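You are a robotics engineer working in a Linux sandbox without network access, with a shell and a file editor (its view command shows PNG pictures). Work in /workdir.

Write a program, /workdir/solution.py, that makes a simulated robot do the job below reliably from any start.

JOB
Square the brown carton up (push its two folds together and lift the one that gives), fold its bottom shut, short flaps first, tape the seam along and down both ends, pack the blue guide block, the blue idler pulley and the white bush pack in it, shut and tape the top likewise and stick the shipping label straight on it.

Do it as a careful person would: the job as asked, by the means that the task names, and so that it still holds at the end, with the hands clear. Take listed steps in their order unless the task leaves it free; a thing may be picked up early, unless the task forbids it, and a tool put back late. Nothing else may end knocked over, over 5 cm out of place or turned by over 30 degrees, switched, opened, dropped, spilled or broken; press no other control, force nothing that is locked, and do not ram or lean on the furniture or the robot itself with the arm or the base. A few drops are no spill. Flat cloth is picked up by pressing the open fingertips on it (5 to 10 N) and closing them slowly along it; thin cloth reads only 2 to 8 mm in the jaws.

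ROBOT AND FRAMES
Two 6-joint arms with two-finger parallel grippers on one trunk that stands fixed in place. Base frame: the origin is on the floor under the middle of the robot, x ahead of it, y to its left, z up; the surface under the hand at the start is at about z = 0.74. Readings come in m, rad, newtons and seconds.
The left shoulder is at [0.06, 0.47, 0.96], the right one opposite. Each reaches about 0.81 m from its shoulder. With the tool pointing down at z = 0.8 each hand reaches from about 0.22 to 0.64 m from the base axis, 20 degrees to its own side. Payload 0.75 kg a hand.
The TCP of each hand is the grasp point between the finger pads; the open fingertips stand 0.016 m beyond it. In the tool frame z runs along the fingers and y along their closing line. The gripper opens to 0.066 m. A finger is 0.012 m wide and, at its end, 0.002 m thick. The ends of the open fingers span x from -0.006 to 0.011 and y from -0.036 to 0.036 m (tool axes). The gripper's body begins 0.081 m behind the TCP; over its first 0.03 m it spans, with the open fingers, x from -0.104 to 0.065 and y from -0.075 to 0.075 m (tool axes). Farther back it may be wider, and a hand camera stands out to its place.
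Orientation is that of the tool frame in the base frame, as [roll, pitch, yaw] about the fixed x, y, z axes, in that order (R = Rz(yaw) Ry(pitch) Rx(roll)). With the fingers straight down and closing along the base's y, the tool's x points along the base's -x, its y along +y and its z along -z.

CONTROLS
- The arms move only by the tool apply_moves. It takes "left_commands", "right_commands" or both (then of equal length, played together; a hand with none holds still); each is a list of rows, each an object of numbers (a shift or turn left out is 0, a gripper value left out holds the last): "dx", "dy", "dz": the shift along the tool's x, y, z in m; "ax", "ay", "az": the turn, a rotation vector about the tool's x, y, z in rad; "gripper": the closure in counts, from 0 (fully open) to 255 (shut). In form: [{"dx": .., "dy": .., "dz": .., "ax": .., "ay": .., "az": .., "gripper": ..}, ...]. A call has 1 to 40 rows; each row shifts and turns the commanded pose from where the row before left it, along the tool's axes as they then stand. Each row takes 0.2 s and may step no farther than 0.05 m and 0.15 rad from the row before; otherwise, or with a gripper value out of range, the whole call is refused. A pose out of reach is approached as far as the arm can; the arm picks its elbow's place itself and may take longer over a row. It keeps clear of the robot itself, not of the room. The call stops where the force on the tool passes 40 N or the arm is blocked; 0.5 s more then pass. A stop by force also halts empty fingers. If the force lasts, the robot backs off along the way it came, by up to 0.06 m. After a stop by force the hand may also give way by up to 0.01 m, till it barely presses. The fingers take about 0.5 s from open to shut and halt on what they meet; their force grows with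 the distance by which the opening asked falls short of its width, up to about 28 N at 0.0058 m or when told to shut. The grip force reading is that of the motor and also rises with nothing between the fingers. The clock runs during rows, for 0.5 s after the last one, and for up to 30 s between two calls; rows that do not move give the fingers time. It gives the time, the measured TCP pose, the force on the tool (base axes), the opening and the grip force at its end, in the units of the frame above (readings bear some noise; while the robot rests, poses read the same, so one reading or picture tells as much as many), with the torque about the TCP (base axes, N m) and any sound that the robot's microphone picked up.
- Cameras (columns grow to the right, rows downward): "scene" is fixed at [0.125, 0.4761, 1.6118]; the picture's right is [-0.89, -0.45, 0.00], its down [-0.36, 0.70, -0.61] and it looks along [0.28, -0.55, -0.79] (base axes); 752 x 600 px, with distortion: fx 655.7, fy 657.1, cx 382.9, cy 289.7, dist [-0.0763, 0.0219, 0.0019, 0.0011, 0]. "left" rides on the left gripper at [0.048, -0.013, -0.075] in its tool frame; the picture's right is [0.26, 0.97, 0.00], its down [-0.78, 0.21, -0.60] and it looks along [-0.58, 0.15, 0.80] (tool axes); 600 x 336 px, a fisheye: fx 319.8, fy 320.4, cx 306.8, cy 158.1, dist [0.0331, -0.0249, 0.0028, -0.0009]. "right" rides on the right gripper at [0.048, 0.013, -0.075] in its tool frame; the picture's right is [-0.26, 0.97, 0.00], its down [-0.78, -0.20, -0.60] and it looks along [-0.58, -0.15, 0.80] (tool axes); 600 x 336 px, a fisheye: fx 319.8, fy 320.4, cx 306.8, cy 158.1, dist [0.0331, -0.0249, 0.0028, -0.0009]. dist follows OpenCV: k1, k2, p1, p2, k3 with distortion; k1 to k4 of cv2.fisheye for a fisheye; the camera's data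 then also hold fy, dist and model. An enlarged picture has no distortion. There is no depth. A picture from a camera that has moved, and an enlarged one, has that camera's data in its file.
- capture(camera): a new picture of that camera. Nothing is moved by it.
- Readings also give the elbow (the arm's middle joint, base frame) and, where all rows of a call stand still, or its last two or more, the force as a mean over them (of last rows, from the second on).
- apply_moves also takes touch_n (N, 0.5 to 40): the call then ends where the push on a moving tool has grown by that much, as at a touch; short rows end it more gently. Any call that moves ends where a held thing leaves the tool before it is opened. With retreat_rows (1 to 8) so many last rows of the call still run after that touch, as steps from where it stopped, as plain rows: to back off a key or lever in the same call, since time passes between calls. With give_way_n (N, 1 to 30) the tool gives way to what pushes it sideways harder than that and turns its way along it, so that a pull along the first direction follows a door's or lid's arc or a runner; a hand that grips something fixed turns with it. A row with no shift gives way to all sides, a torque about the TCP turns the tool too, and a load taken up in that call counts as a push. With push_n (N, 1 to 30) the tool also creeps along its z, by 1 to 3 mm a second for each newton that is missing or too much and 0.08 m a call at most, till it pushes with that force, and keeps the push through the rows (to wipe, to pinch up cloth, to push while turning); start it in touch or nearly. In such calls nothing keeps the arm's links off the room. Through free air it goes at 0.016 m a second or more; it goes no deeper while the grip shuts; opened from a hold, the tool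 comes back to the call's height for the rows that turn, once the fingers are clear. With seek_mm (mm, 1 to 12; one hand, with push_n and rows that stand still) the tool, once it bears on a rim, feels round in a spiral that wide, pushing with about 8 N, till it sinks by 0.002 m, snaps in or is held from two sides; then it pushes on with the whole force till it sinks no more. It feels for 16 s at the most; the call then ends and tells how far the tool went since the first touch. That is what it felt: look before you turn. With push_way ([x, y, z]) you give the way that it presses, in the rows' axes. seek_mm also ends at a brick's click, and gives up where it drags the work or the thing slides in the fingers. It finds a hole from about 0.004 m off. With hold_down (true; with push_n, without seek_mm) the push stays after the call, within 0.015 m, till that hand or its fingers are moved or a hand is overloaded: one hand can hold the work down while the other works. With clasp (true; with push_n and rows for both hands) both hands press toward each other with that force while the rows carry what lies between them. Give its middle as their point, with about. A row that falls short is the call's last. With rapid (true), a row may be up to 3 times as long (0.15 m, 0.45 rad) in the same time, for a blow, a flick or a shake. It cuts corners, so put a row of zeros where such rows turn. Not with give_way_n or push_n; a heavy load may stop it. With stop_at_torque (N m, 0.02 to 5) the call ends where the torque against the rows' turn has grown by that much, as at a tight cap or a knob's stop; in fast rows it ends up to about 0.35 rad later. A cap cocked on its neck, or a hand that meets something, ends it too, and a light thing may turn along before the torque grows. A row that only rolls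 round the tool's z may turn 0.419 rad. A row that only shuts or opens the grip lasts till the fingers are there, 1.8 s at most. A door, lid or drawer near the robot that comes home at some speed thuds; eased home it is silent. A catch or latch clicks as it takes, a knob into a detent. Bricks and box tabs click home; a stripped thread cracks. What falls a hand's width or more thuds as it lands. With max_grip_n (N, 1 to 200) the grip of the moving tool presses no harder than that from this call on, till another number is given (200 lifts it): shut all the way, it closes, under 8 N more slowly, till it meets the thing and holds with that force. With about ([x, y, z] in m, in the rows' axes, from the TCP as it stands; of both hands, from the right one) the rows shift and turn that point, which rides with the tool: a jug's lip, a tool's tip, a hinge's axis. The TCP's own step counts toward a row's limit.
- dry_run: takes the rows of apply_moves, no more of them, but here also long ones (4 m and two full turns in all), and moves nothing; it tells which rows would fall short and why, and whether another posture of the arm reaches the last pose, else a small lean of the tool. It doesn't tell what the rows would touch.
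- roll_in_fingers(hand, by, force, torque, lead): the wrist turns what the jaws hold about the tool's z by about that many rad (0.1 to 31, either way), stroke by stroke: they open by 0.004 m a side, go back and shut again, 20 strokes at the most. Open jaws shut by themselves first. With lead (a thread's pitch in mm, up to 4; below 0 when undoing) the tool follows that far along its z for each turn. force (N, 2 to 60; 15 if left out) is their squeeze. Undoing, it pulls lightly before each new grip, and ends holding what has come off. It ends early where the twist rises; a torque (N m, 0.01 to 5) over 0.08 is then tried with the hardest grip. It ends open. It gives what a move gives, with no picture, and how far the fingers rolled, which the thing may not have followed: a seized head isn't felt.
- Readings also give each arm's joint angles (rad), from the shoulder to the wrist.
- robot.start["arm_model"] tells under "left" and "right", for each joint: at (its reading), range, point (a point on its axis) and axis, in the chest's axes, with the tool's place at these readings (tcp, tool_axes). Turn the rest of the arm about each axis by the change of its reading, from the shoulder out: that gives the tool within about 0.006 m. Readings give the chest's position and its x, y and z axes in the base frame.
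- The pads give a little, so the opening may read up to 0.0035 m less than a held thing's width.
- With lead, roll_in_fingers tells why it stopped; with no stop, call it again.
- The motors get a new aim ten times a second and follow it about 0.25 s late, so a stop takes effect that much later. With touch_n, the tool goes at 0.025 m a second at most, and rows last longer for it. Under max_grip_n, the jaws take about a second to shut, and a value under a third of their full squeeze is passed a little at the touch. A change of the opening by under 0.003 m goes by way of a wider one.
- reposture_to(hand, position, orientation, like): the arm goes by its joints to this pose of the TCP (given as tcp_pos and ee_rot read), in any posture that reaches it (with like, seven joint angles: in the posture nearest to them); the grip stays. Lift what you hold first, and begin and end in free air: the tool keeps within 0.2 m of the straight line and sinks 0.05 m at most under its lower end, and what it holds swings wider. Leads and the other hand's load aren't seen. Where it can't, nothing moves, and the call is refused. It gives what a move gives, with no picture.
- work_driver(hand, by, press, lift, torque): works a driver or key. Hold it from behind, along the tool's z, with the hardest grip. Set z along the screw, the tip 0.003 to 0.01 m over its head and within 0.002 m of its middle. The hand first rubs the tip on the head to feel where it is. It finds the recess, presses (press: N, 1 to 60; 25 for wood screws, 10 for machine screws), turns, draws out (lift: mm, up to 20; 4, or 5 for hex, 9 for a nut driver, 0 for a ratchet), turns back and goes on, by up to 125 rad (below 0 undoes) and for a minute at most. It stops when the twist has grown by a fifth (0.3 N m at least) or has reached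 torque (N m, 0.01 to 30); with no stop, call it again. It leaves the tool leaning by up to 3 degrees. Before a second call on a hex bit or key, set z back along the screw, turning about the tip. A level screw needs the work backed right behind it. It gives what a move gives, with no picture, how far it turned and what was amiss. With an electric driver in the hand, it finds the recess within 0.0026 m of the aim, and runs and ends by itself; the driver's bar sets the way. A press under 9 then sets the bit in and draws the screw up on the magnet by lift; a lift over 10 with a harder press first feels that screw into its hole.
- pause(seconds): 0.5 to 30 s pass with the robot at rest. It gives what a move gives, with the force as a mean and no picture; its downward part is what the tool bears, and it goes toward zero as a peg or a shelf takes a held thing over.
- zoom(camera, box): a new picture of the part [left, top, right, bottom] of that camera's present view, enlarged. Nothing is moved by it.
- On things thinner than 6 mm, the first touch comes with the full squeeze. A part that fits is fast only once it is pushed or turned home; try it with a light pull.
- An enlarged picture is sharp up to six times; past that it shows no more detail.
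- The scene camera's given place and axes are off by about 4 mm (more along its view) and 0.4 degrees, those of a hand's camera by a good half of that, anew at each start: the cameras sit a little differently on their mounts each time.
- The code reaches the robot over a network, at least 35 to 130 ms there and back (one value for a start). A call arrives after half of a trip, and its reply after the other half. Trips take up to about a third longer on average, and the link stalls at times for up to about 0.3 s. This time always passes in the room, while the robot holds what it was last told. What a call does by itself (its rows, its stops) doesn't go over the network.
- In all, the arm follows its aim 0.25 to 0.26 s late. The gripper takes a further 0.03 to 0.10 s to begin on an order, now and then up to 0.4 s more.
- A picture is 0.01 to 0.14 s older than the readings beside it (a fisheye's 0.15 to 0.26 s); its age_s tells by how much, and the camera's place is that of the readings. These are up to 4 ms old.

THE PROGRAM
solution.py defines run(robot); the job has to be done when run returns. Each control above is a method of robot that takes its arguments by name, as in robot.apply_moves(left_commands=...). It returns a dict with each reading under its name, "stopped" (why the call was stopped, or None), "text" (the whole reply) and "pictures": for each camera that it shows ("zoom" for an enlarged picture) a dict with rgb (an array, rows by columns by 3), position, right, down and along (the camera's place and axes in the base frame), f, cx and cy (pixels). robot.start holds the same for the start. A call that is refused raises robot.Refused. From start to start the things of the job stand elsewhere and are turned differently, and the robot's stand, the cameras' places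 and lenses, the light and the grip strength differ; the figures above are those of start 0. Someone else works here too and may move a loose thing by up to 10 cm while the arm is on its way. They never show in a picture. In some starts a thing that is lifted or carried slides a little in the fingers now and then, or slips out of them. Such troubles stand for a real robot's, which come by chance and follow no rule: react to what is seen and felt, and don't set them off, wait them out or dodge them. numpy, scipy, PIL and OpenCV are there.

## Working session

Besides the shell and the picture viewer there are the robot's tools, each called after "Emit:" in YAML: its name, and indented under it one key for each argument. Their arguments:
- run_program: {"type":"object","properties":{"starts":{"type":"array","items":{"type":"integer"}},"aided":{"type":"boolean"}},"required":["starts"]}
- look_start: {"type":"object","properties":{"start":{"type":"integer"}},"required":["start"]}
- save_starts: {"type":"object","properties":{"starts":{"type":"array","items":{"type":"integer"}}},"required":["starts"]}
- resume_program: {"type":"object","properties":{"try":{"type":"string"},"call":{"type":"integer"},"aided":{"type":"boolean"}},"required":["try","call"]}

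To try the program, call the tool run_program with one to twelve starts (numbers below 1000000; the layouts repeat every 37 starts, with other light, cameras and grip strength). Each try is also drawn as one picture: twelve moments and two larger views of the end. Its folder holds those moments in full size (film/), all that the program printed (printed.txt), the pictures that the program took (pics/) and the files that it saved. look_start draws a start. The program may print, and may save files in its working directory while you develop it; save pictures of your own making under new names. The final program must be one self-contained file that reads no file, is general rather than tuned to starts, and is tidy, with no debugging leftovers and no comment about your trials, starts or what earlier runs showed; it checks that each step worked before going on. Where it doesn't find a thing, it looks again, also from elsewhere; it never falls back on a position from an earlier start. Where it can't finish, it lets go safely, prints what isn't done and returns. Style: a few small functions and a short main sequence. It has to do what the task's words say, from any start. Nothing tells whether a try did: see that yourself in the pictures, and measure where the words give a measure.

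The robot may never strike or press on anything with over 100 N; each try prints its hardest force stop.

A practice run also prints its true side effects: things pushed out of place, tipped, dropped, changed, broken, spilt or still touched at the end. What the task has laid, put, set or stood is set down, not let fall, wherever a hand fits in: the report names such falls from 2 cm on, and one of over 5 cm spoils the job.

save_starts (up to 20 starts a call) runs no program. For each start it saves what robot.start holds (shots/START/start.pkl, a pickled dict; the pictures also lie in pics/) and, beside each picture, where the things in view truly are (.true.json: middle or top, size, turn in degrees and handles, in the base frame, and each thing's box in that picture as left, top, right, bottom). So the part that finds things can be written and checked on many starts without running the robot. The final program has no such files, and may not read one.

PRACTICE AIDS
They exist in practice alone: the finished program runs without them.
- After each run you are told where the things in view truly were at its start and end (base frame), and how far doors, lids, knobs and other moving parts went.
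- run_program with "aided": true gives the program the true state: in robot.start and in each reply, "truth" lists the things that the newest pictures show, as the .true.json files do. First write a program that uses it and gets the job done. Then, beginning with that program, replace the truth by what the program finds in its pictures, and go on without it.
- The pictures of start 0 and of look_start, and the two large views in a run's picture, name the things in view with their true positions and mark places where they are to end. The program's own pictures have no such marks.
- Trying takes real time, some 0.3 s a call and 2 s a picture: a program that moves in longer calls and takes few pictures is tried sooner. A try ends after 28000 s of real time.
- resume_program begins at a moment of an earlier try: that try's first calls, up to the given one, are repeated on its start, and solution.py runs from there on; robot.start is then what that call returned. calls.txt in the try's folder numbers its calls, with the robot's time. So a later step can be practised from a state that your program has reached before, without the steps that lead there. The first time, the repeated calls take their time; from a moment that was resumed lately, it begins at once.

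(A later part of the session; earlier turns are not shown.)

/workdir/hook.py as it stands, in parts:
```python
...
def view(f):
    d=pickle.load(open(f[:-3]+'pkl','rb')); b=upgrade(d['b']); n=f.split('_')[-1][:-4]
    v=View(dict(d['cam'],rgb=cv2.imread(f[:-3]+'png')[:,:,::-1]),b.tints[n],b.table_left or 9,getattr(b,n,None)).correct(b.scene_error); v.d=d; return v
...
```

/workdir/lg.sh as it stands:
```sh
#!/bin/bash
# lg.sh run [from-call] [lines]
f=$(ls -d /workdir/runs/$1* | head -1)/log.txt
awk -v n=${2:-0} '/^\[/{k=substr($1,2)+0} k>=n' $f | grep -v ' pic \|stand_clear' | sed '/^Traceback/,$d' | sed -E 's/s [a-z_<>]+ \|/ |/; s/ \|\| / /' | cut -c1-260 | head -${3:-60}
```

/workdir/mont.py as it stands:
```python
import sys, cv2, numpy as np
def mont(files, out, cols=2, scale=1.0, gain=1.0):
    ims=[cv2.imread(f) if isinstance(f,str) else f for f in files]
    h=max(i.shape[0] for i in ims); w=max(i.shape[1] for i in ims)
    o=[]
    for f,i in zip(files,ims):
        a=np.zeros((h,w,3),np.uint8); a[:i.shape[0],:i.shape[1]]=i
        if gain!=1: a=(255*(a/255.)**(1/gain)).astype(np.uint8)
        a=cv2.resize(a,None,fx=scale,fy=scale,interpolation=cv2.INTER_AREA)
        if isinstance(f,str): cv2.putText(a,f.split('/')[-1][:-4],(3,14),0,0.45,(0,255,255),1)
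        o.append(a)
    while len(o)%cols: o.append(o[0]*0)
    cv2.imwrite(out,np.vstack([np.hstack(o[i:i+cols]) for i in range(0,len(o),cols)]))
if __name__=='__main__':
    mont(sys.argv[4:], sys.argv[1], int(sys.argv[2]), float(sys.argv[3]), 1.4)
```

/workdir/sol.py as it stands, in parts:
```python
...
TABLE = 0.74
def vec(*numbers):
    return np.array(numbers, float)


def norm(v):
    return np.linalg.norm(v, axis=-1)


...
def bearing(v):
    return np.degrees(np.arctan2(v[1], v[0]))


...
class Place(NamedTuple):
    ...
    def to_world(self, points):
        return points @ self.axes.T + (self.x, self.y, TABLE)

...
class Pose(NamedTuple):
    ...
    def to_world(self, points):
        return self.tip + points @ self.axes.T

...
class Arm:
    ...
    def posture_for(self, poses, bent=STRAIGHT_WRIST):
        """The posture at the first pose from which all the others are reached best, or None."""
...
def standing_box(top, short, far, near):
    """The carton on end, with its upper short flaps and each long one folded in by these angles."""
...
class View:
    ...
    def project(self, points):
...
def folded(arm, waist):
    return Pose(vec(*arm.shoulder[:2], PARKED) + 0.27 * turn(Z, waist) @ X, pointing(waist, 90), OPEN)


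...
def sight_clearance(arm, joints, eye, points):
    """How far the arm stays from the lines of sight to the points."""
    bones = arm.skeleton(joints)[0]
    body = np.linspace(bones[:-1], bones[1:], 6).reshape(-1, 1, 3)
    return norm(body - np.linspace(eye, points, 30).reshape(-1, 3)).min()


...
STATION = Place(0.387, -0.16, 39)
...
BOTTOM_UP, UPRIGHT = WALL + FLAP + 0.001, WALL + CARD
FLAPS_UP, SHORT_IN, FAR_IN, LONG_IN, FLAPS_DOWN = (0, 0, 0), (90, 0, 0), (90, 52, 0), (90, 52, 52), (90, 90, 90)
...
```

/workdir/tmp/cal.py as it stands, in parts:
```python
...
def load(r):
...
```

```bash
cd /workdir; cat src/g_flaps.py; sed -n '/===== 5/,$p' runs/126_start151/log.txt | grep -v 'stand_clear' | cut -c1-230 | tail -52
```

```text
# ------------------------------------------------------------------ the flaps

BOTTOM_UP, UPRIGHT = WALL + FLAP + 0.001, WALL + CARD
FLAPS_UP, SHORT_IN, FAR_IN, LONG_IN, FLAPS_DOWN = (0, 0, 0), (90, 0, 0), (90, 52, 0), (90, 52, 52), (90, 90, 90)
LONG_ARC = (0, 0, 0), (10, 6, 0), (25, 7.5, 2), (38, 7, 4), (51, 5.5, 6), (64, 3.5, 7), (77, 1.5, 8), (90, 0, 9)
LONG_FOLD = [-20], [-15], *LONG_ARC, [90], [70], [45]


def on_short_flap(arm, place, top, angle, force=0):
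    """A shut hand on the short flap at its end of the carton, when that is folded in by an angle."""
    flap = place.axes @ turn(X, arm.side * angle)
    tip = place.at(0, arm.side * (HALF_LENGTH + 0.002), top - CARD) + flap @ (0, 0.005 * arm.side, 0.055)
    axes = pointing(place.yaw - 90 * arm.side, np.interp(angle, (90, 145), (62, 76)) - 4 * arm.side)
    return Pose(tip, axes, SHUT, flap @ (0, -arm.side * force, 0), speed=SLOW)


def on_long_flap(arm, place, top, angle, inwards=0, down=0, radius=None):
    """The left hand on the far long flap or the right hand on the near one, folded in by an angle."""
    flap = place.axes @ turn(Y, -arm.side * angle)
    tip = place.at(arm.side * HALF_WIDTH, 0, top) + flap @ (0.005 * arm.side, 0, radius or np.interp(angle, (40, 90), (0.068, 0.055)))
    axes = arm.radial(place.at(), 49 - 5 * arm.side, -8 - 8 * arm.side)
    return Pose(tip, axes, SHUT, place.axes @ (-arm.side * inwards, 0, -down), speed=SLOW)


def between_short_flaps(arm, place, top, depth, inwards=0, down=0):
    """The open hand this deep in the gap between the short flaps, where it wedges both of them down."""
    tip = place.at(-0.054, 0, top - depth)
    swing = np.copysign(10, place.yaw - bearing(tip - arm.shoulder))
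    return Pose(tip, arm.radial(tip, 90, swing, 180), OPEN, place.axes @ (inwards, 0, -down), speed=SLOW)


def fold_pair(bench, ways, top, seconds):
    """Fold flaps in, hold them while the creases set and let them rise in three last stages; say whether they gave."""
    ways = {arm: within_reach(arm, way) for arm, way in ways.items()}
    bench.perform({arm: [overhead(arm, way[0], 0.06), *way[:-5]] for arm, way in ways.items()}, TABLE + top + 0.11)
    gave = all(norm(arm.pose.tip - way[-6].tip) < 0.024 for arm, way in ways.items())
    if gave:
        bench.move({arm: way[-5:-3] for arm, way in ways.items()})
        bench.wait(seconds)
    ways = {arm: way[-3:] if gave else way[-6::-1] for arm, way in ways.items()}
    bench.move({arm: [*way, overhead(arm, way[-1], 0.08)] for arm, way in ways.items()})
    return gave


def fold_short(bench, place, top):
    place, stages = measured(bench, place), [[-20], [0], *([angle, 5] for angle in range(13, 144, 13)), [115], [90], [70]]
    return fold_pair(bench, {arm: [on_short_flap(arm, place, top, *stage) for stage in stages] for arm in bench.arms}, top, 25)


def fold_long(bench, arm, place, top):
    """The arm folds its long flap while the other one backs the opposite wall up."""
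    beside = [[-20], (-70, 0, 0, 0.02), (0, 0, 0, -0.008)]
    backing = [*beside, *((0, inwards, 0, -0.008) for _, inwards, _ in LONG_ARC[1:]), *beside[::-1]]
    return fold_pair(bench, {hand: [on_long_flap(hand, place, top, *stage) for stage in stages]
                             for hand, stages in ((arm, LONG_FOLD), (bench.other(arm), backing))}, top, 4)


def fold_far(bench, place, top):
    return fold_long(bench, bench.left, place, top)


def fold_near(bench, place, top):
    return fold_long(bench, bench.right, place, top)


def fold_far_wedged(bench, place, top):
    """The right hand keeps proud short flaps out of the far flap's way, and holds the carton by resting on the near flap."""
    left, right = bench.arms
    keeping = [[-0.06], [-0.02], *((0.022, inwards / 2, 7) for _, inwards, _ in LONG_ARC[:-2]), [-0.02], *[[-0.06]] * 4]
    return fold_pair(bench, {left: [on_long_flap(left, place.shifted(0, 0.035), top, *stage) for stage in LONG_FOLD],
                             right: [between_short_flaps(right, place, top, *stage) for stage in keeping]}, top, 4)


def find_box(bench, top, *states):
    """Where the standing carton is, with its flaps in whichever of the states fits best."""
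    bench.carton, place = bench.find([standing_box(top, *state) for state in states], 0.15, 30)
    return place


def measured(bench, place):
    """The carton's place as seen from right above it."""
    arm = bench.left if place.y > STATION.y / 2 else bench.right
    view = bench.look_closely(arm, place.at(z=bench.carton.size[2]), 0.24)
    bench.fold_up(arm)
    return (identify(view, [bench.carton], place, 0.03, 12) or (None, place))[1]


def placed(bench, goal, top, *states):
    """The carton's place, after it has been moved to the goal if it stood off it."""
    for _ in range(4):
        place = find_box(bench, top, *states)
        if not place.is_near(goal, 0.018, 4):
            place = measured(bench, place)
        if place.is_near(goal, 0.022, 4.7):
            return place
        shift(bench, place, goal, top - 0.03)
    raise Failed("the carton does not stay within reach")


def fold_flaps(bench, top, states, attempts):
    """Try the folds in turn till the flaps give, and not the whole carton."""
    for fold in attempts:
        place = placed(bench, STATION, top, *states)
        if fold(bench, place, top) and find_box(bench, top, *states).is_near(place, 0.025, 15):
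            return
    raise Failed("the flaps jam")


def close_short(bench, top):
    fold_flaps(bench, top, (FLAPS_UP, SHORT_IN), [fold_short] * 3)


def close_long(bench, top):
    fold_flaps(bench, top, (SHORT_IN, FAR_IN), [fold_far, fold_far_wedged] * 2)
    fold_flaps(bench, top, (FAR_IN, LONG_IN), [fold_near] * 3)
    ~~~~~~~~~~^^^^^^^^^^^^^^^^^^^^^^^^^^^^^^^^^^^^^^^^^^^^^^^^^^^^^^^^^^^^^^^^^
  File "/workdir/sol.py", line 1545, in fold_flaps
    place = placed(bench, STATION, top, *states)
  File "/workdir/sol.py", line 1538, in placed
    shift(bench, place, goal, top - 0.03)
    ~~~~~^^^^^^^^^^^^^^^^^^^^^^^^^^^^^^^^
  File "/workdir/sol.py", line 1431, in shift
    carry(bench, *next((option for option in options if reached(*option)), options[0]))
    ~~~~~^^^^^^^^^^^^^^^^^^^^^^^^^^^^^^^^^^^^^^^^^^^^^^^^^^^^^^^^^^^^^^^^^^^^^^^^^^^^^^
  File "/workdir/sol.py", line 1415, in carry
    bench.travel(plan(*there, *way, goal.hands()), max(HIGH, bench.headroom))
    ~~~~~~~~~~~~^^^^^^^^^^^^^^^^^^^^^^^^^^^^^^^^^^^^^^^^^^^^^^^^^^^^^^^^^^^^^
  File "/workdir/sol.py", line 452, in travel
    legs = {arm: arm.legs_to(poses, over) for arm, poses in plan.items()}
                 ~~~~~~~~~~~^^^^^^^^^^^^^
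  File "/workdir/hook.py", line 140, in ot_
    try: return _ot(a,poses,over)
                ~~~^^^^^^^^^^^^^^
  File "/workdir/sol.py", line 366, in legs_to
    raise Failed(f"the {self.name} hand cannot work at {poses[-1].tip.round(3)}")
sol.Failed: the left hand cannot work at [ 0.308 -0.062  0.897]

During handling of the above exception, another exception occurred:

Traceback (most recent call last):
  File "/workdir/hook.py", line 124, in run
    say(f'RETRY step {i} call {S.n}:',e); log('   ','<'.join(f'{f.name}:{f.lineno}' for f in traceback.extract_tb(e.__traceback__)[1:])); let_go(b); steps[i][1](b,*steps[i][2:])
                                                                                                                                                     ~~~~~~~~~~~^^^^^^^^^^^^^^^^^
  File "/workdir/sol.py", line 1556, in close_long
    fold_flaps(bench, top, (SHORT_IN, FAR_IN), [fold_far, fold_far_wedged] * 2)
    ~~~~~~~~~~^^^^^^^^^^^^^^^^^^^^^^^^^^^^^^^^^^^^^^^^^^^^^^^^^^^^^^^^^^^^^^^^^
  File "/workdir/sol.py", line 1545, in fold_flaps
    place = placed(bench, STATION, top, *states)
  File "/workdir/sol.py", line 1538, in placed
    shift(bench, place, goal, top - 0.03)
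    ~~~~~^^^^^^^^^^^^^^^^^^^^^^^^^^^^^^^^
  File "/workdir/sol.py", line 1431, in shift
    carry(bench, *next((option for option in options if reached(*option)), options[0]))
    ~~~~~^^^^^^^^^^^^^^^^^^^^^^^^^^^^^^^^^^^^^^^^^^^^^^^^^^^^^^^^^^^^^^^^^^^^^^^^^^^^^^
  File "/workdir/sol.py", line 1415, in carry
    bench.travel(plan(*there, *way, goal.hands()), max(HIGH, bench.headroom))
    ~~~~~~~~~~~~^^^^^^^^^^^^^^^^^^^^^^^^^^^^^^^^^^^^^^^^^^^^^^^^^^^^^^^^^^^^^
  File "/workdir/sol.py", line 452, in travel
    legs = {arm: arm.legs_to(poses, over) for arm, poses in plan.items()}
                 ~~~~~~~~~~~^^^^^^^^^^^^^
  File "/workdir/hook.py", line 140, in ot_
    try: return _ot(a,poses,over)
                ~~~^^^^^^^^^^^^^^
  File "/workdir/sol.py", line 366, in legs_to
    raise Failed(f"the {self.name} hand cannot work at {poses[-1].tip.round(3)}")
sol.Failed: the left hand cannot work at [ 0.308 -0.062  0.897]
```

```bash
cd /workdir; awk '/^\[/{k=substr($1,2)+0} k>=70 && k<=215' runs/126_start146/log.txt | grep -v 'stand_clear\| pic \|/90 \|FLIP' | sed -E 's/\|\|.*//' | cut -c1-150 | head -120
```

```text
    see tape gun53/0 521,-407 y19.0 m0.83 ERR 19,8 y0.0
    see tape gun108/-90 518,-407 y36.0 m0.43 ERR 15,8 y17.0
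===== 2 make room
    see bush pack30/0 463,188 y49.5 m0.94 ERR 4,4 y-0.5
[76] 132s hover_and_look<pick | l 430,151,883 e -1,1,-5 f -4,2,0 o66 
    see bush pack30/0 459,190 y51.5 m0.92 ERR 0,6 y1.5
[79] 136s pick<clear_goods | l 461,192,876 e 1,2,-2 f 0,-0,0 o61 
[80] 137s pick<clear_goods | l 461,192,781 e 2,2,-2 f 1,-0,1 o61 
[81] 138s settle<pick | l 460,190,781 e 1,-0,-2 f 1,-0,0 o61 
[82] 139s pick<clear_goods | l 458,190,746 e -1,0,-2 f 0,-0,2 o61 
[83] 142s pick<clear_goods | l 454,188,864 e -3,-0,-7 f 0,0,-4 o44 <pack 4,-1,-9 t0> 
[84] 147s set_aside<clear_goods | l 339,240,870 e -1,0,-0 f 0,1,1 o44 <pack 2,-0,-9 t0> 
[85] 148s set_aside<clear_goods | l 339,239,750 e -1,-1,-0 f 0,-1,0 o44 <pack 2,1,-9 t0> 
[86] 151s set_aside<clear_goods | l 341,238,877 e 1,-2,-1 f 0,-0,-2 o66 
    see guide block28/0 483,101 y2.5 m0.87 ERR 6,4 y0.5
    see idler pulley26/0 350,134 y-168.0 m0.90 ERR 5,4 y44.0
    see bush pack30/0 342,240 y88.5 m0.94 ERR 4,3 y0.5
    see idler pulley26/0 350,134 y13.5 m0.90 ERR 5,4 y45.5
[97] 172s hover_and_look<pick | l 317,170,887 e 2,0,-1 f -2,2,1 o66 
    see idler pulley26/0 348,135 y129.5 m0.95 ERR 3,5 y-18.5
[100] 176s pick<clear_goods | l 350,133,878 e 1,-1,-0 f -3,2,-1 o66 
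[101] 178s pick<clear_goods | l 349,135,783 e 1,1,-0 f 0,-0,1 o66 
[102] 179s pick<clear_goods | l 350,136,746 e 1,1,-2 f 1,-1,1 o66 
[103] 182s pick<clear_goods | l 350,135,866 e 2,1,-5 f 0,-1,-2 o52 <pulley -1,-4,-8 t0> 
[104] 187s set_aside<clear_goods | l 440,261,867 e -0,1,-3 f 0,1,0 o52 <pulley -1,-4,-8 t0> 
[105] 188s set_aside<clear_goods | l 436,263,746 e -4,3,-4 f 1,-1,2 o52 <pulley -1,-5,-8 t0> 
[106] 191s set_aside<clear_goods | l 441,260,877 e 1,0,-1 f -0,0,-2 o66 
    see guide block28/0 483,101 y2.5 m0.87 ERR 6,4 y0.5
    see idler pulley26/0 441,263 y-67.5 m0.92 ERR 4,5 y-85.5
    see bush pack30/0 342,240 y88.5 m0.95 ERR 4,3 y0.5
    see guide block28/0 483,101 y2.5 m0.88 ERR 6,4 y0.5
[117] 209s hover_and_look<pick | l 434,97,887 e 1,-2,-1 f -3,5,-1 o66 
    see guide block28/0 481,104 y2.5 m0.93 ERR 4,7 y0.5
[120] 213s pick<clear_goods | l 482,107,877 e 1,3,-1 f -1,1,0 o66 
[121] 214s pick<clear_goods | l 482,107,780 e 1,3,-3 f 1,-0,2 o66 
[122] 215s settle<pick | l 480,104,777 e -1,-0,-6 f -4,4,-0 o66 
[123] 216s pick<clear_goods | l 479,104,745 e -2,0,-3 f 1,-0,1 o66 
[124] 219s pick<clear_goods | l 480,103,860 e -1,-1,-11 f 1,-1,-3 o51 <block 2,-5,-9 t1> 
[125] 225s set_aside<clear_goods | l 338,242,868 e -2,2,-2 f 1,-0,0 o51 <block 2,1,-9 t0> 
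  ! call 126 set_aside<clear_goods stopped in row 6 (left hand): the force on the tool passed its limit at 47 N {}
[126] 227s set_aside<clear_goods | l 345,237,771 e 0,0,0 f -2,2,5 o51 <block 1,2,-13 t0> <pulley -21,-92,19 t0> <pack 0,6,16 t0> 
[127] 229s set_aside<clear_goods | l 341,239,879 e 1,-1,1 f 1,-0,-2 o66 
    see guide block28/0 345,214 y91.5 m0.88 ERR 3,-22 y1.5
    see idler pulley26/0 441,262 y97.5 m0.93 ERR 4,4 y79.5
    see bush pack30/0 660,179 y11.5 m0.43 ERR 322,-57 y-77.5
[134] 241s fold_up<views_of 
[135] 246s look_closely<views_of | l 282,252,1031 e 1,2,-5 f -3,1,-1 o66 
    see bush pack30/0 257,303 y90.0 m0.53 ERR -81,67 y1.0
[137] 248s fold_up<views_of 
[138] 250s look_closely<views_of | l 256,305,1020 e -1,1,-1 f 4,-2,1 o66 
[140] 251s fold_up<views_of 
[141] 254s look_closely<views_of | l 263,125,1018 e -1,-1,-3 f -4,3,-0 o66 
    see bush pack30/0 200,330 y-110.0 m0.57 ERR -138,94 y-19.0
[143] 255s fold_up<views_of 
[144] 260s look_closely<views_of | l 566,278,1021 e -1,2,-4 f -5,0,-2 o66 
    see bush pack30/0 629,297 y-170.0 m0.48 ERR 291,61 y-79.0
[146] 262s fold_up<views_of 
[147] 265s look_closely<views_of | l 560,85,1018 e -1,-2,-7 f -6,3,-1 o66 
    see bush pack30/0 561,222 y148.0 m0.39 ERR 223,-14 y59.0
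[150] 272s fold_up<views_of | l 329,470,1051 e -1,-0,1 f 3,-0,1 o66 
[151] 275s look_closely<views_of | r 264,-127,1018 e -0,-1,-3 f -3,-3,-1 o66 
    see bush pack30/0 431,187 y132.0 m0.46 ERR 93,-49 y43.0
[153] 277s fold_up<views_of 
[154] 280s look_closely<views_of | r 567,-89,1024 e 5,-3,-1 f -2,-1,1 o66 
    see bush pack30/0 265,23 y92.0 m0.55 ERR -73,-213 y3.0
[156] 282s fold_up<views_of 
[157] 286s look_closely<views_of | r 256,-330,1023 e -1,-1,2 f 3,1,-1 o66 
    see bush pack30/0 246,164 y-3.5 m0.39 ERR -92,-72 y87.5
[159] 288s fold_up<views_of 
[160] 291s look_closely<views_of | r 569,-306,1023 e 1,-1,-2 f -4,1,-1 o66 
    see bush pack30/0 267,4 y89.0 m0.46 ERR -71,-232 y0.0
[162] 292s fold_up<views_of 
[163] 296s look_closely<views_of | r 278,-505,1021 e 0,-0,0 f 2,-3,-0 o66 
    see bush pack30/0 759,-96 y68.5 m0.38 ERR 421,-332 y-20.5
[165] 298s fold_up<views_of 
[166] 301s look_closely<views_of | r 550,-510,1022 e -0,-1,-6 f -4,1,-0 o66 
RETRY step 2 call 168: the bush pack is not to be seen
    make_room:1261<clear_goods:1108<find_good:1010<find:788
[169] 308s fold_up<let_go | r 329,-469,1052 e -1,1,2 f 3,-0,1 o66 
[170] 311s look_closely<close_by | r 417,-398,980 e -1,1,-1 f -4,2,-1 o66 
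    see tape gun53/0 521,-407 y19.0 m0.83 ERR 19,8 y0.0
[173] 314s look_closely<close_by | r 418,-398,981 e -0,0,0 f -2,0,0 o66 
    see tape gun53/0 521,-407 y19.0 m0.82 ERR 19,8 y0.0
[176] 320s take_gun<put_gun | r 462,-455,865 e -1,0,-0 f 1,-2,1 o50 <gun -50,-15,84 -119,3,20 t0> 
[177] 322s take_gun<put_gun | r 465,-454,747 e 1,2,2 f -4,0,4 o50 <gun 29,-14,-4 -39,3,-68 t0> 
[178] 325s take_gun<put_gun | r 463,-454,803 e -1,1,-2 f 2,-0,-7 o22 <gun 28,-15,-3 -40,1,-68 t1> 
[179] 328s lay_gun<put_gun | r 448,-634,860 e -2,3,-5 f -3,2,-3 o22 <gun 28,-11,-3 -40,4,-68 t2> 
[180] 332s lay_gun<put_gun | r 453,-637,747 e 3,-0,2 f -4,2,8 o22 <gun 28,-12,-3 -40,3,-68 t0> 
[181] 335s lay_gun<put_gun | r 450,-637,865 e -0,0,0 f 2,1,-3 o50 <gun -51,-16,85 -119,-2,20 t0> 
[182] 339s look_closely<close_by | r 430,-563,979 e -0,1,-2 f -4,3,-0 o66 
    see tape gun53/0 522,-606 y-1.5 m0.83 ERR 20,5 y0.5
===== 3 square the carton up
    see carton11/0 490,-151 y7.6 m0.96 ERR 9,3 y1.1
[191] 356s slide_flat<line_up | l 464,14,808 e -1,-2,-1 f 1,0,1 o0 | r 503,-235,813 e 0,1,-0 f -2,-0,1 o0 
[192] 358s slide_flat<line_up | l 463,17,751 e -2,1,2 f -4,4,14 o0 | r 500,-237,755 e -3,-2,2 f -9,-4,20 o0 
[193] 358s bear<slide_flat | l 463,17,751 e -2,0,2 f -0,-0,16 o0 | r 500,-237,755 e -2,-2,2 f -8,-5,22 o0 
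[194] 359s bear<slide_flat | l 463,17,751 e -2,0,2 f -4,2,15 o0 | r 501,-237,756 e -2,-1,3 f -3,-2,16 o0 
[195] 365s slide_flat<line_up | l 356,-71,799 e -2,2,-10 f 0,-1,-3 o0 | r 362,-327,816 e 1,-1,3 f 0,0,-3 o0 
    see carton11/0 392,-228 y4.5 m0.94 ERR 10,2 y1.0
[201] 380s slide_flat<line_up | l 376,-58,806 e 3,1,-3 f -3,4,0 o0 | r 401,-313,813 e 0,-1,-0 f 0,-0,1 o0 
[202] 382s slide_flat<line_up | l 374,-54,751 e 1,5,2 f -8,15,19 o0 | r 401,-314,755 e 0,-2,2 f -8,-4,23 o0 
[203] 383s bear<slide_flat | l 374,-54,751 e 1,5,2 f -2,4,19 o0 | r 401,-314,755 e 0,-2,2 f -8,-4,23 o0 
[204] 384s bear<slide_flat | l 374,-54,751 e 1,5,2 f -4,5,20 o0 | r 401,-314,755 e 0,-2,2 f 0,0,9 o0 
[205] 387s slide_flat<line_up | l 353,-71,801 e -2,1,-8 f -0,-1,-2 o0 | r 363,-324,816 e 2,-1,3 f 0,0,-2 o0 
    see carton11/0 377,-235 y2.0 m0.93 ERR 11,2 y1.1
[211] 402s raise_fold<square_up | l 486,75,1067 e 117,94,226 f -1,2,1 o0 | r 384,-457,843 e -1,0,-1 f -1,-0,1 o11 
[213] 406s raise_fold<square_up | l 368,-21,844 e -2,-3,3 f -2,2,1 o0 
[214] 410s raise_fold<square_up | l 371,-22,742 e 2,-4,1 f -2,16,5 o0 | r 386,-435,745 e 2,1,1 f 3,-16,2 o10 
[215] 413s raise_fold<square_up | l 373,-22,742 e 3,-4,1 f -0,5,8 o0 | r 382,-377,868 e 0,-2,-1 f 2,-6,2 o11 
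```

```bash
cd /workdir; ./lg.sh 126_start151 196 60 | grep -v FLIP | cut -c1-200; python3 - <<'E'
import sys; sys.path.insert(0,'/workdir')
from hook import *
v=view('/workdir/runs/126_start146/my/119_left.pkl'); b=v.d['b']; print(b.table_front,b.table_left,b.places)
E
ls runs/126_start151/my | tail -22 | tr '\n' ' '
```

```text
[196] 403 | r 357,-152,1158 e 2,-3,-1 f -3,-2,-2 o66 C 395,-163,876 y39 up-90 p0 w90 bt1
[199] 408 | r 329,-471,1052 e -1,-1,2 f 2,-0,1 o66 C 395,-164,876 y39 up-90 p-0 w90
    see carton272/0 388,-158 y39.0 m0.74 ERR -7,6 y0.4
[200] 413 | l 299,-46,1030 e 2,-1,-4 f -2,4,-2 o0 | r 480,-271,1031 e 1,-0,-3 f -3,-1,-0 o0 C 395,-163,876 y39 up-90 p0 w90 bt1
[201] 417 | l 341,-102,894 e -2,1,-9 f -2,4,2 o0 | r 431,-214,899 e -1,-1,-4 f -1,2,4 o0 C 394,-162,876 y38 up-90 p-0 w89 lb128 rb126
[202] 419 | l 331,-93,876 e -3,-1,-7 f 1,1,2 o0 | r 441,-227,878 e 0,-3,-4 f -2,2,3 o0 C 394,-162,876 y38 up-90 p-0 w89 lb151 rb155
[204] 447 | l 340,-103,1023 e -3,-1,-4 f -2,7,-2 o0 | r 435,-214,1023 e 2,-0,-4 f 0,0,-2 o0 C 393,-161,876 y39 up-90 p0 w89 bt1 lb92 rb96
    see carton272/0 390,-157 y38.5 m0.67 ERR -3,3 y-0.4
    see carton272/0 390,-157 y39.0 m0.74 ERR -3,4 y0.1
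===== 6 fold the long bottom flaps
    see carton272/0 390,-160 y40.0 m0.74 ERR -3,1 y1.1
    see carton272/0 478,-76 y43.5 m0.66 ERR 85,84 y4.6
[211] 464 | l 480,-87,1040 e 3,0,-10 f 3,-2,2 o0 | r 304,-234,1051 e -0,-1,2 f 2,1,1 o0 C 393,-161,876 y39 up-90 p0 w89 bt1 lb92 rb96
[212] 469 | l 415,-138,947 e 0,2,-12 f 4,-0,6 o0 | r 323,-217,920 e 2,1,1 f -4,-3,1 o0 C 396,-157,876 y40 up-90 p-0 w88 bb75 bt1 lb92 rb96
[213] 470 | l 413,-143,931 e -0,-2,-1 f 3,-3,15 o0 | r 323,-217,920 e 2,1,1 f -1,-2,1 o0 C 397,-158,876 y40 up-90 p0 w88 bb90 bt1 lb92 rb96
[215] 478 | l 420,-134,1052 e -1,-0,-6 f -5,7,-3 o0 | r 302,-233,1071 e -2,-1,1 f -1,0,-1 o0 C 396,-158,876 y40 up-90 p0 w88 bb52 bt1 lb92 rb96
    see carton272/0 380,-150 y-11.0 m0.47 ERR -16,8 y-50.9
    see carton272/0 417,-157 y-17.0 m0.53 ERR 21,2 y-56.9
    see carton272/0 404,-154 y-23.5 m0.53 ERR 8,5 y-63.4
    see carton272/0 420,-157 y-14.0 m0.52 ERR 24,2 y-53.9
[221] 492 | r 373,-142,1156 e 4,-1,-3 f -3,-2,-2 o66 C 396,-158,876 y40 up-90 p0 w88 bb52 bt1 lb92 rb96
[224] 497 | r 329,-469,1051 e -1,1,1 f 4,-0,0 o66 C 396,-158,876 y40 up-90 p-0 w88 bb52 lb92 rb96
    see carton272/0 367,-175 y-49.5 m0.34 ERR -29,-17 y-89.7
    474,8,1027 
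    464,-15,912 
    454,-38,897 
    454,-38,897 
    454,-38,909 
    436,-33,909 
    417,-30,909 
    398,-30,909  0.24 [-0.6  1.   0.9 -1.3  1.5  0.7] 0.24 [-0.6  1.   0.9  1.9 -1.5 -2.4]
    378,-32,909  0.41 [-0.7  0.8  1.2 -1.4  1.3  0.8] 0.41 [-0.7  0.8  1.2  1.8 -1.3 -2.3]
    359,-36,909  0.52 [-0.7  0.7  1.5 -1.5  1.1  0.9] 0.52 [-0.7  0.7  1.5  1.7 -1.1 -2.2]
    341,-43,909  0.61 [-0.8  0.6  1.7 -1.7  0.9  1. ] 0.61 [-0.8  0.6  1.7  1.5 -0.9 -2.1]
    324,-51,909  0.68 [-0.8  0.5  1.8 -1.9  0.8  1.2] 0.68 [-0.8  0.5  1.8  1.3 -0.8 -2. ]
    308,-62,909  0.73 [-0.9  0.5  1.9 -2.2  0.7  1.3] 0.73 [-0.9  0.5  1.9  1.  -0.7 -1.8]
    308,-62,897  0.70 [-0.9  0.5  1.9 -2.2  0.7  1.4] 0.70 [-0.9  0.5  1.9  0.9 -0.7 -1.8]
RETRY step 6 call 224: the left hand cannot work at [ 0.308 -0.062  0.897]
    close_long:1556<fold_flaps:1545<placed:1538<shift:1431<carry:1415<travel:452<ot_:140<legs_to:366
[224] 497 C 396,-158,876 y40 up-90 p-0 w88 bb52 lb92 rb96
    see carton272/0 384,-150 y-11.5 m0.47 ERR -12,8 y-51.4
    see carton272/0 420,-157 y-13.0 m0.52 ERR 24,1 y-52.9
[228] 509 | r 389,-146,1155 e 3,-2,-4 f -3,-2,-2 o66 C 396,-158,876 y40 up-90 p-0 w88 bb52 bt1 lb92 rb96
[231] 514 | r 328,-470,1050 e -2,0,-0 f 2,0,1 o66 C 396,-158,876 y40 up-90 p-0 w88 bb52 lb92 rb96
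    see carton272/0 391,-176 y-30.5 m0.31 ERR -6,-18 y-70.7
    460,14,1027 
    454,-10,912 
    449,-34,897 
    449,-34,897 
    449,-34,909 
    430,-32,909 
    412,-32,909  0.18 [-0.6  1.1  0.8 -1.3  1.5  0.7] 0.18 [-0.6  1.1  0.8  1.9 -1.5 -2.5]
    394,-33,909  0.34 [-0.6  0.9  1.1 -1.3  1.3  0.8] 0.34 [-0.6  0.9  1.1  1.8 -1.3 -2.3]
    375,-36,909  0.46 [-0.7  0.8  1.4 -1.4  1.2  0.9] 0.46 [-0.7  0.8  1.4  1.7 -1.2 -2.3]
    357,-40,909  0.56 [-0.7  0.7  1.5 -1.5  1.   1. ] 0.56 [-0.7  0.7  1.5  1.6 -1.  -2.2]
    340,-46,909  0.63 [-0.8  0.6  1.7 -1.7  0.9  1.1] 0.63 [-0.8  0.6  1.7  1.4 -0.9 -2.1]
    323,-53,909  0.69 [-0.9  0.5  1.8 -1.9  0.8  1.2] 0.69 [-0.9  0.5  1.8  1.2 -0.8 -2. ]
    308,-62,909  0.73 [-0.9  0.5  1.9 -2.2  0.7  1.3] 0.73 [-0.9  0.5  1.9  1.  -0.7 -1.8]
    308,-62,897  0.70 [-0.9  0.5  1.9 -2.2  0.7  1.4] 0.70 [-0.9  0.5  1.9  0.9 -0.7 -1.8]
FAILED step 6 call 231 514s: the left hand cannot work at [ 0.308 -0.062  0.897] C 396,-158,876 y40 up-90 p-0 w88 bb52 lb92 rb96
0.28500000000000003 0.34 {'carton': Place(x=np.float64(0.4878652652140455), y=np.float64(-0.14928131055946592), yaw=np.float64(7.097593042551797)), 'label': Place(x=np.float64(0.5805227627754542), y=np.float64(0.24496158896171694), yaw=np.float64(12.0)), 'guide block': Place(x=np.float64(0.48267470564388004), y=np.float64(0.10120944692073808), yaw=np.float64(2.5)), 'idler pulley': Place(x=np.float64(0.4410786705240196), y=np.float64(0.26251177436948586), yaw=np.float64(-67.5)), 'bush pack': Place(x=np.float64(0.34155023641407983), y=np.float64(0.24), yaw=np.float64(88.5)), 'tape gun': Place(x=np.float64(0.5209879948882857), y=np.float64(-0.4072958794401514), yaw=np.float64(19.0))}
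178_scene.pkl 178_scene.png 181_left.pkl 181_left.png 195_scene.pkl 195_scene.png 198_right.pkl 198_right.png 207_scene.pkl 207_scene.png 210_scene.pkl 210_scene.png 218_scene.pkl 218_scene.png 220_scene.pkl 220_scene.png 223_right.pkl 223_right.png 227_scene.pkl 227_scene.png 230_right.pkl 230_right.png 
```

```bash
cd /workdir; cat > tmp/t1.py <<'E'
import sys; sys.path.insert(0,'.')
from hook import *
for i,f in enumerate(('126_start151/my/218_scene','126_start151/my/210_scene')):
    v=view(f'runs/{f}.png'); print(v.d['b'].tints, v.d['b'].table_left)
    cv2.imwrite(f'tmp/m{i}.png',((v.maps['card']+1)*120).astype(np.uint8))
    cv2.imwrite(f'tmp/y{i}.png',np.clip((v.maps['yellow'])*700+100,0,255).astype(np.uint8))
import glob
fs=[f for f in sorted(glob.glob('runs/126_start146/my/0[4-6]*scene.pkl')) if 'survey' in pickle.load(open(f,'rb'))['who']]
v=view(fs[0]); print(fs[0], v.d['b'].tints); im=v.picture['rgb'][:,:,::-1].copy(); im[v.maps['table']>.5]//=np.array([1,2,2],np.uint8)
for y in (.34,.45):
    r,c=v.project(np.linspace((.28,y,TABLE),(.8,y,TABLE),20)); 
    for a,b in zip(r,c): cv2.circle(im,(int(b),int(a)),2,(0,0,255),-1)
cv2.imwrite('tmp/t.png',im)
E
python3 tmp/t1.py; python3 mont.py tmp/a.png 2 .9 runs/126_start151/my/218_scene.png tmp/m0.png tmp/y0.png tmp/t.png
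```

```text
{'scene': array([0.598, 0.023]), 'left': array([0.535, 0.018]), 'right': array([0.583, 0.02 ])} 0.405
{'scene': array([0.598, 0.023]), 'left': array([0.535, 0.018]), 'right': array([0.583, 0.02 ])} 0.405
runs/126_start146/my/054_scene.pkl {'scene': array([0.643, 0.023]), 'left': array([0.638, 0.021]), 'right': array([0.569, 0.02 ])}
```

View /workdir/tmp/a.png

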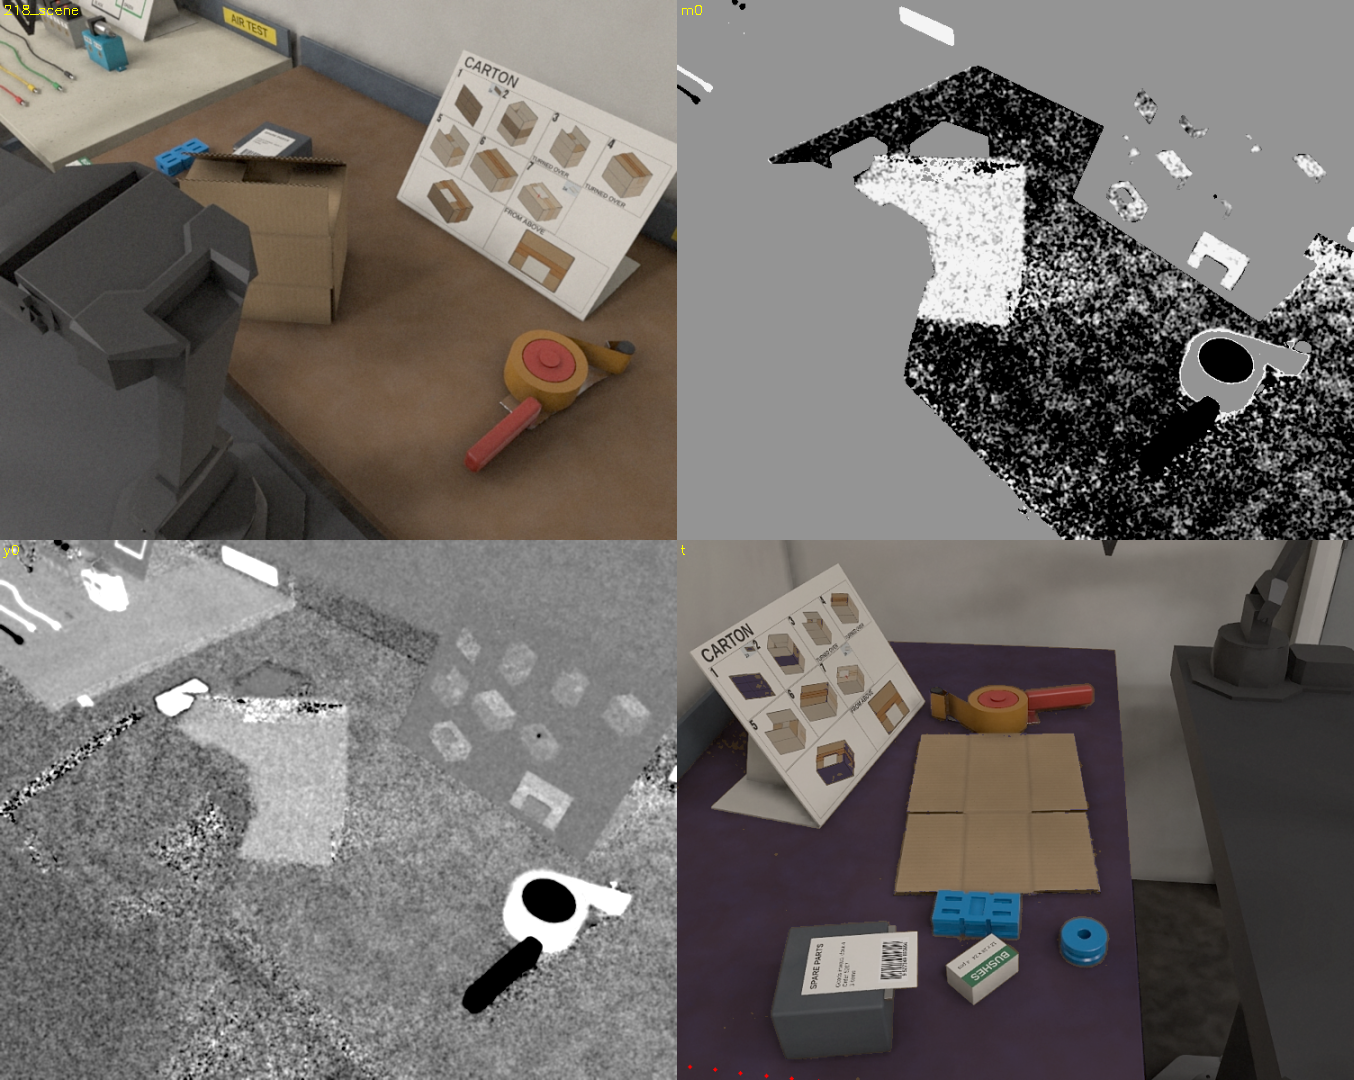

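```bash
cd /workdir; grep -n 'stand_clear' runs/126_start151/log.txt | tail -7 | cut -c1-170; cat > tmp/t1.py <<'E'
import sys; sys.path.insert(0,'.')
from hook import *
for f in ('195','207','210','218'):
    v=view(f'runs/126_start151/my/{f}_scene.png'); b=v.d['b']; arm=b.right
    pts=b.places['carton'].to_world(standing_box(BOTTOM_UP,*SHORT_IN).corners)
    print(f,b.scene_eye,arm.joints,[round(sight_clearance(arm,arm.posture_for([folded(arm,w)]),b.scene_eye,pts),3) for w in (105,20,0,-10,-40,-60,-80)])
import glob,json
E=sorted((tuple(np.round(json.load(open(f))['position'],2)),int(f.split('/')[1])) for f in glob.glob('shots/*/pics/000_scene.json') if int(f.split('/')[1])<37)
for e,n in E:
    o=[]
    for arm in b.arms: o.append(max(round(sight_clearance(arm,arm.posture_for([folded(arm,w)]),np.array(e),pts),3) for w in arm.side*vec(-105,-20,0,10,40)))
    if min(o)<.1: print(n,np.array(e),np.array(o))
E
python3 tmp/t1.py;  python3 mont.py tmp/a.png 3 .6 runs/126_start151/my/{195_scene,210_scene,218_scene,198_right,223_right,230_right}.png
```

```text
222:[191] 389s stand_clear<views_of | l 267,-24,1202 e 277,-233,152 f 0,-4,0 o66 | r -9,-208,1047 e 0,1,-3 f -0,-1,2 o66 || C 395,-163,876 y39 up-90 p0 w90
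224:[193] 396s stand_clear<views_of | l -10,212,1053 e -0,2,3 f 0,-1,1 o66 || C 395,-163,876 y39 up-90 p-0 w90
236:[205] 454s stand_clear<views_of | l -10,211,1050 e -1,2,-0 f -0,0,1 o66 | r -9,-209,1049 e 1,0,-1 f 0,0,1 o66 || C 393,-161,876 y39 up-90 p0 w89 lb92
241:[208] 456s stand_clear<views_of || C 393,-161,876 y39 up-90 p0 w89 lb92
249:[216] 482s stand_clear<views_of | l 312,378,1052 e -1,-0,2 f 3,-1,2 o66 | r -11,-206,1052 e -1,3,2 f 0,-0,1 o66 || C 396,-158,876 y40 up-90 p-0 w88 lb92
253:[218] 484s stand_clear<views_of || C 396,-158,876 y40 up-90 p-0 w88 lb92
278:[225] 501s stand_clear<views_of | r -9,-209,1049 e 1,-0,-1 f 0,-0,2 o66 || C 396,-158,876 y40 up-90 p-0 w88 lb92
195 [ 0.002 -0.731  1.467] [ 1.839 -0.287  1.871 -0.011  1.564  0.01 ] [np.float64(0.026), np.float64(0.016), np.float64(0.014), np.float64(0.017), np.float64(0.014), np.float64(0.016), np.float64(0.008)]
207 [ 0.002 -0.731  1.467] [ 1.837 -0.292  1.866 -0.008  1.573  0.005] [np.float64(0.027), np.float64(0.016), np.float64(0.013), np.float64(0.019), np.float64(0.015), np.float64(0.016), np.float64(0.007)]
210 [ 0.002 -0.731  1.467] [ 1.837 -0.292  1.868 -0.008  1.571  0.005] [np.float64(0.027), np.float64(0.017), np.float64(0.015), np.float64(0.018), np.float64(0.015), np.float64(0.017), np.float64(0.007)]
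218 [ 0.002 -0.731  1.467] [ 1.834 -0.285  1.848 -0.001  1.577 -0.003] [np.float64(0.026), np.float64(0.019), np.float64(0.014), np.float64(0.018), np.float64(0.015), np.float64(0.016), np.float64(0.008)]
12 [ 0.08 -0.65  1.54] [0.576 0.07 ]
8 [ 0.1  -0.67  1.4 ] [0.576 0.075]
33 [ 0.12 -0.66  1.56] [0.576 0.099]
```

View /workdir/tmp/a.png

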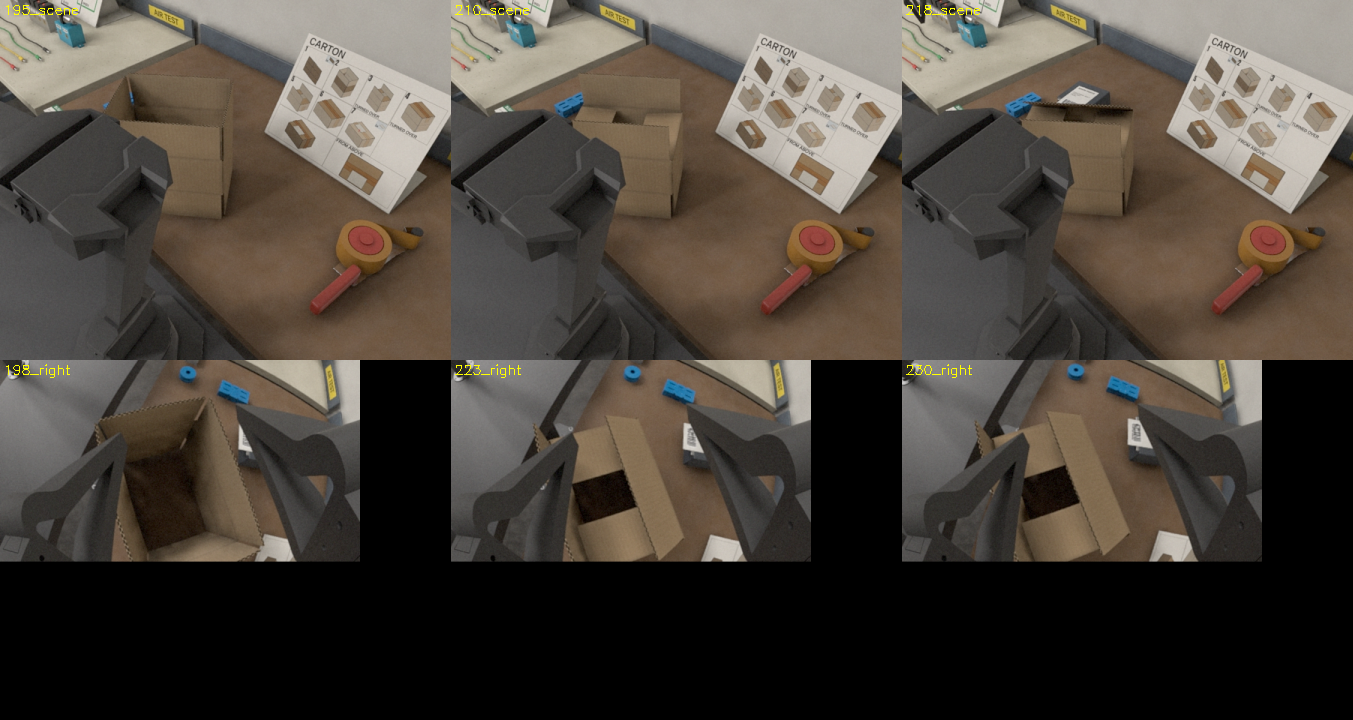

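```bash
cd /workdir; cat > tmp/cams.py <<'E'
import sys; sys.path.insert(0,'.')
from hook import *
import glob,json,re
b=view('runs/126_start151/my/210_scene.png').d['b']
E={}
for f in glob.glob('shots/*/pics/000_scene.json')+glob.glob('runs/1*_start*/pics/000_scene.json'):
    E[int(re.findall(r'\d+',f.split('/')[1])[-1])]=json.load(open(f))
if __name__=='__main__':
    pts=STATION.to_world(standing_box(BOTTOM_UP,*SHORT_IN).corners); R=[]
    for n,c in E.items():
        e=np.array(c['position']); a=np.array(c['along']); t=e+a*(TABLE-e[2])/a[2]
        o=[max(sight_clearance(arm,arm.posture_for([folded(arm,w)]),e,pts) for w in arm.side*vec(-105,-20,0,10,40)) for arm in b.arms]
        R.append((bearing(e-t),n,e,t,min(o)))
    R.sort(key=lambda r:r[0]); print(len(R)); print(' '.join('%.0f'%r[0] for r in R))
    A=np.array([np.r_[r[2],r[3],norm(r[2]-r[3])] for r in R]); print(A.min(0),A.max(0))
    for r in R:
        if r[4]<.12: print(r)
E
python3 tmp/cams.py
```

```text
101
-173 -139 -139 -135 -134 -132 -129 -129 -128 -127 -127 -126 -126 -126 -125 -125 -124 -123 -123 -123 -122 -121 -121 -121 -121 -120 -120 -119 -119 -117 -117 -117 -116 -116 -116 -116 -116 -114 -112 -111 -111 -110 -110 -110 -109 -109 -108 -108 -107 -107 -106 -105 -105 -105 -104 -103 -102 -101 -100 -99 89 92 95 98 100 100 101 101 101 103 104 107 108 108 109 109 109 110 114 115 115 116 117 119 121 121 121 122 122 122 123 127 130 132 133 134 134 137 137 140 152
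[-0.348 -0.838  1.337  0.403 -0.309  0.74   0.947] [0.523 1.11  2.251 0.602 0.044 0.74  1.919]
(np.float64(-138.70434320956386), 153, array([-0.15 , -0.579,  1.816]), array([ 0.479, -0.026,  0.74 ]), np.float64(0.05988663140729187))
(np.float64(-138.6806809820242), 114, array([-0.04 , -0.779,  1.367]), array([ 0.597, -0.219,  0.74 ]), np.float64(0.04159170123674829))
(np.float64(-134.74373393448977), 151, array([ 0.002, -0.731,  1.467]), array([ 0.52 , -0.208,  0.74 ]), np.float64(0.02554258343804703))
(np.float64(-134.11461502004218), 33, array([ 0.118, -0.655,  1.555]), array([ 0.538, -0.222,  0.74 ]), np.float64(0.09688747346606745))
(np.float64(-131.65932672086666), 12, array([ 0.076, -0.652,  1.542]), array([ 0.506, -0.169,  0.74 ]), np.float64(0.06764771441638952))
(np.float64(-129.05148966718158), 11, array([ 0.124, -0.741,  1.484]), array([ 0.538, -0.23 ,  0.74 ]), np.float64(0.1013925788672151))
(np.float64(-127.48165815642668), 34, array([ 0.127, -0.765,  1.427]), array([ 0.56, -0.2 ,  0.74]), np.float64(0.10506488956615738))
(np.float64(-127.14511461866928), 49, array([ 0.156, -0.699,  1.535]), array([ 0.532, -0.203,  0.74 ]), np.float64(0.11820340694999858))
(np.float64(-126.23848608506974), 143, array([ 0.15 , -0.746,  1.433]), array([ 0.578, -0.162,  0.74 ]), np.float64(0.11812016029164098))
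(np.float64(-126.12239619304161), 138, array([ 0.129, -0.668,  1.429]), array([ 0.522, -0.128,  0.74 ]), np.float64(0.0956119306309348))
(np.float64(-125.96495895948003), 141, array([ 0.139, -0.656,  1.508]), array([ 0.49 , -0.172,  0.74 ]), np.float64(0.10342141017128284))
(np.float64(-125.20290936717562), 43, array([ 0.118, -0.787,  1.391]), array([ 0.543, -0.184,  0.74 ]), np.float64(0.10466496040802666))
(np.float64(-123.77537135304486), 8, array([ 0.098, -0.673,  1.395]), array([ 0.483, -0.097,  0.74 ]), np.float64(0.07347768397527567))
(np.float64(-123.43669143109004), 5, array([ 0.051, -0.653,  1.868]), array([ 0.449, -0.05 ,  0.74 ]), np.float64(0.11472651911027261))
(np.float64(-120.70034786627286), 133, array([ 0.076, -0.838,  1.404]), array([ 0.447, -0.212,  0.74 ]), np.float64(0.08824078202834026))
(np.float64(-120.68211742190707), 26, array([ 0.143, -0.675,  1.459]), array([ 0.477, -0.112,  0.74 ]), np.float64(0.10517256543828057))
(np.float64(108.47907340373528), 42, array([0.134, 1.039, 1.542]), array([ 0.5  , -0.056,  0.74 ]), np.float64(0.11655916280915468))
(np.float64(109.5508464632623), 116, array([0.107, 1.046, 1.516]), array([ 0.5  , -0.062,  0.74 ]), np.float64(0.10331518703818146))
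(np.float64(115.63847324625699), 51, array([0.018, 0.959, 1.56 ]), array([ 0.519, -0.083,  0.74 ]), np.float64(0.05153147497926855))
(np.float64(120.52432509117952), 39, array([-0.092,  0.972,  1.894]), array([0.455, 0.044, 0.74 ]), np.float64(0.06998693962243306))
(np.float64(121.5386938052644), 61, array([-0.294,  1.11 ,  1.861]), array([ 0.478, -0.148,  0.74 ]), np.float64(0.03417926258390041))
```

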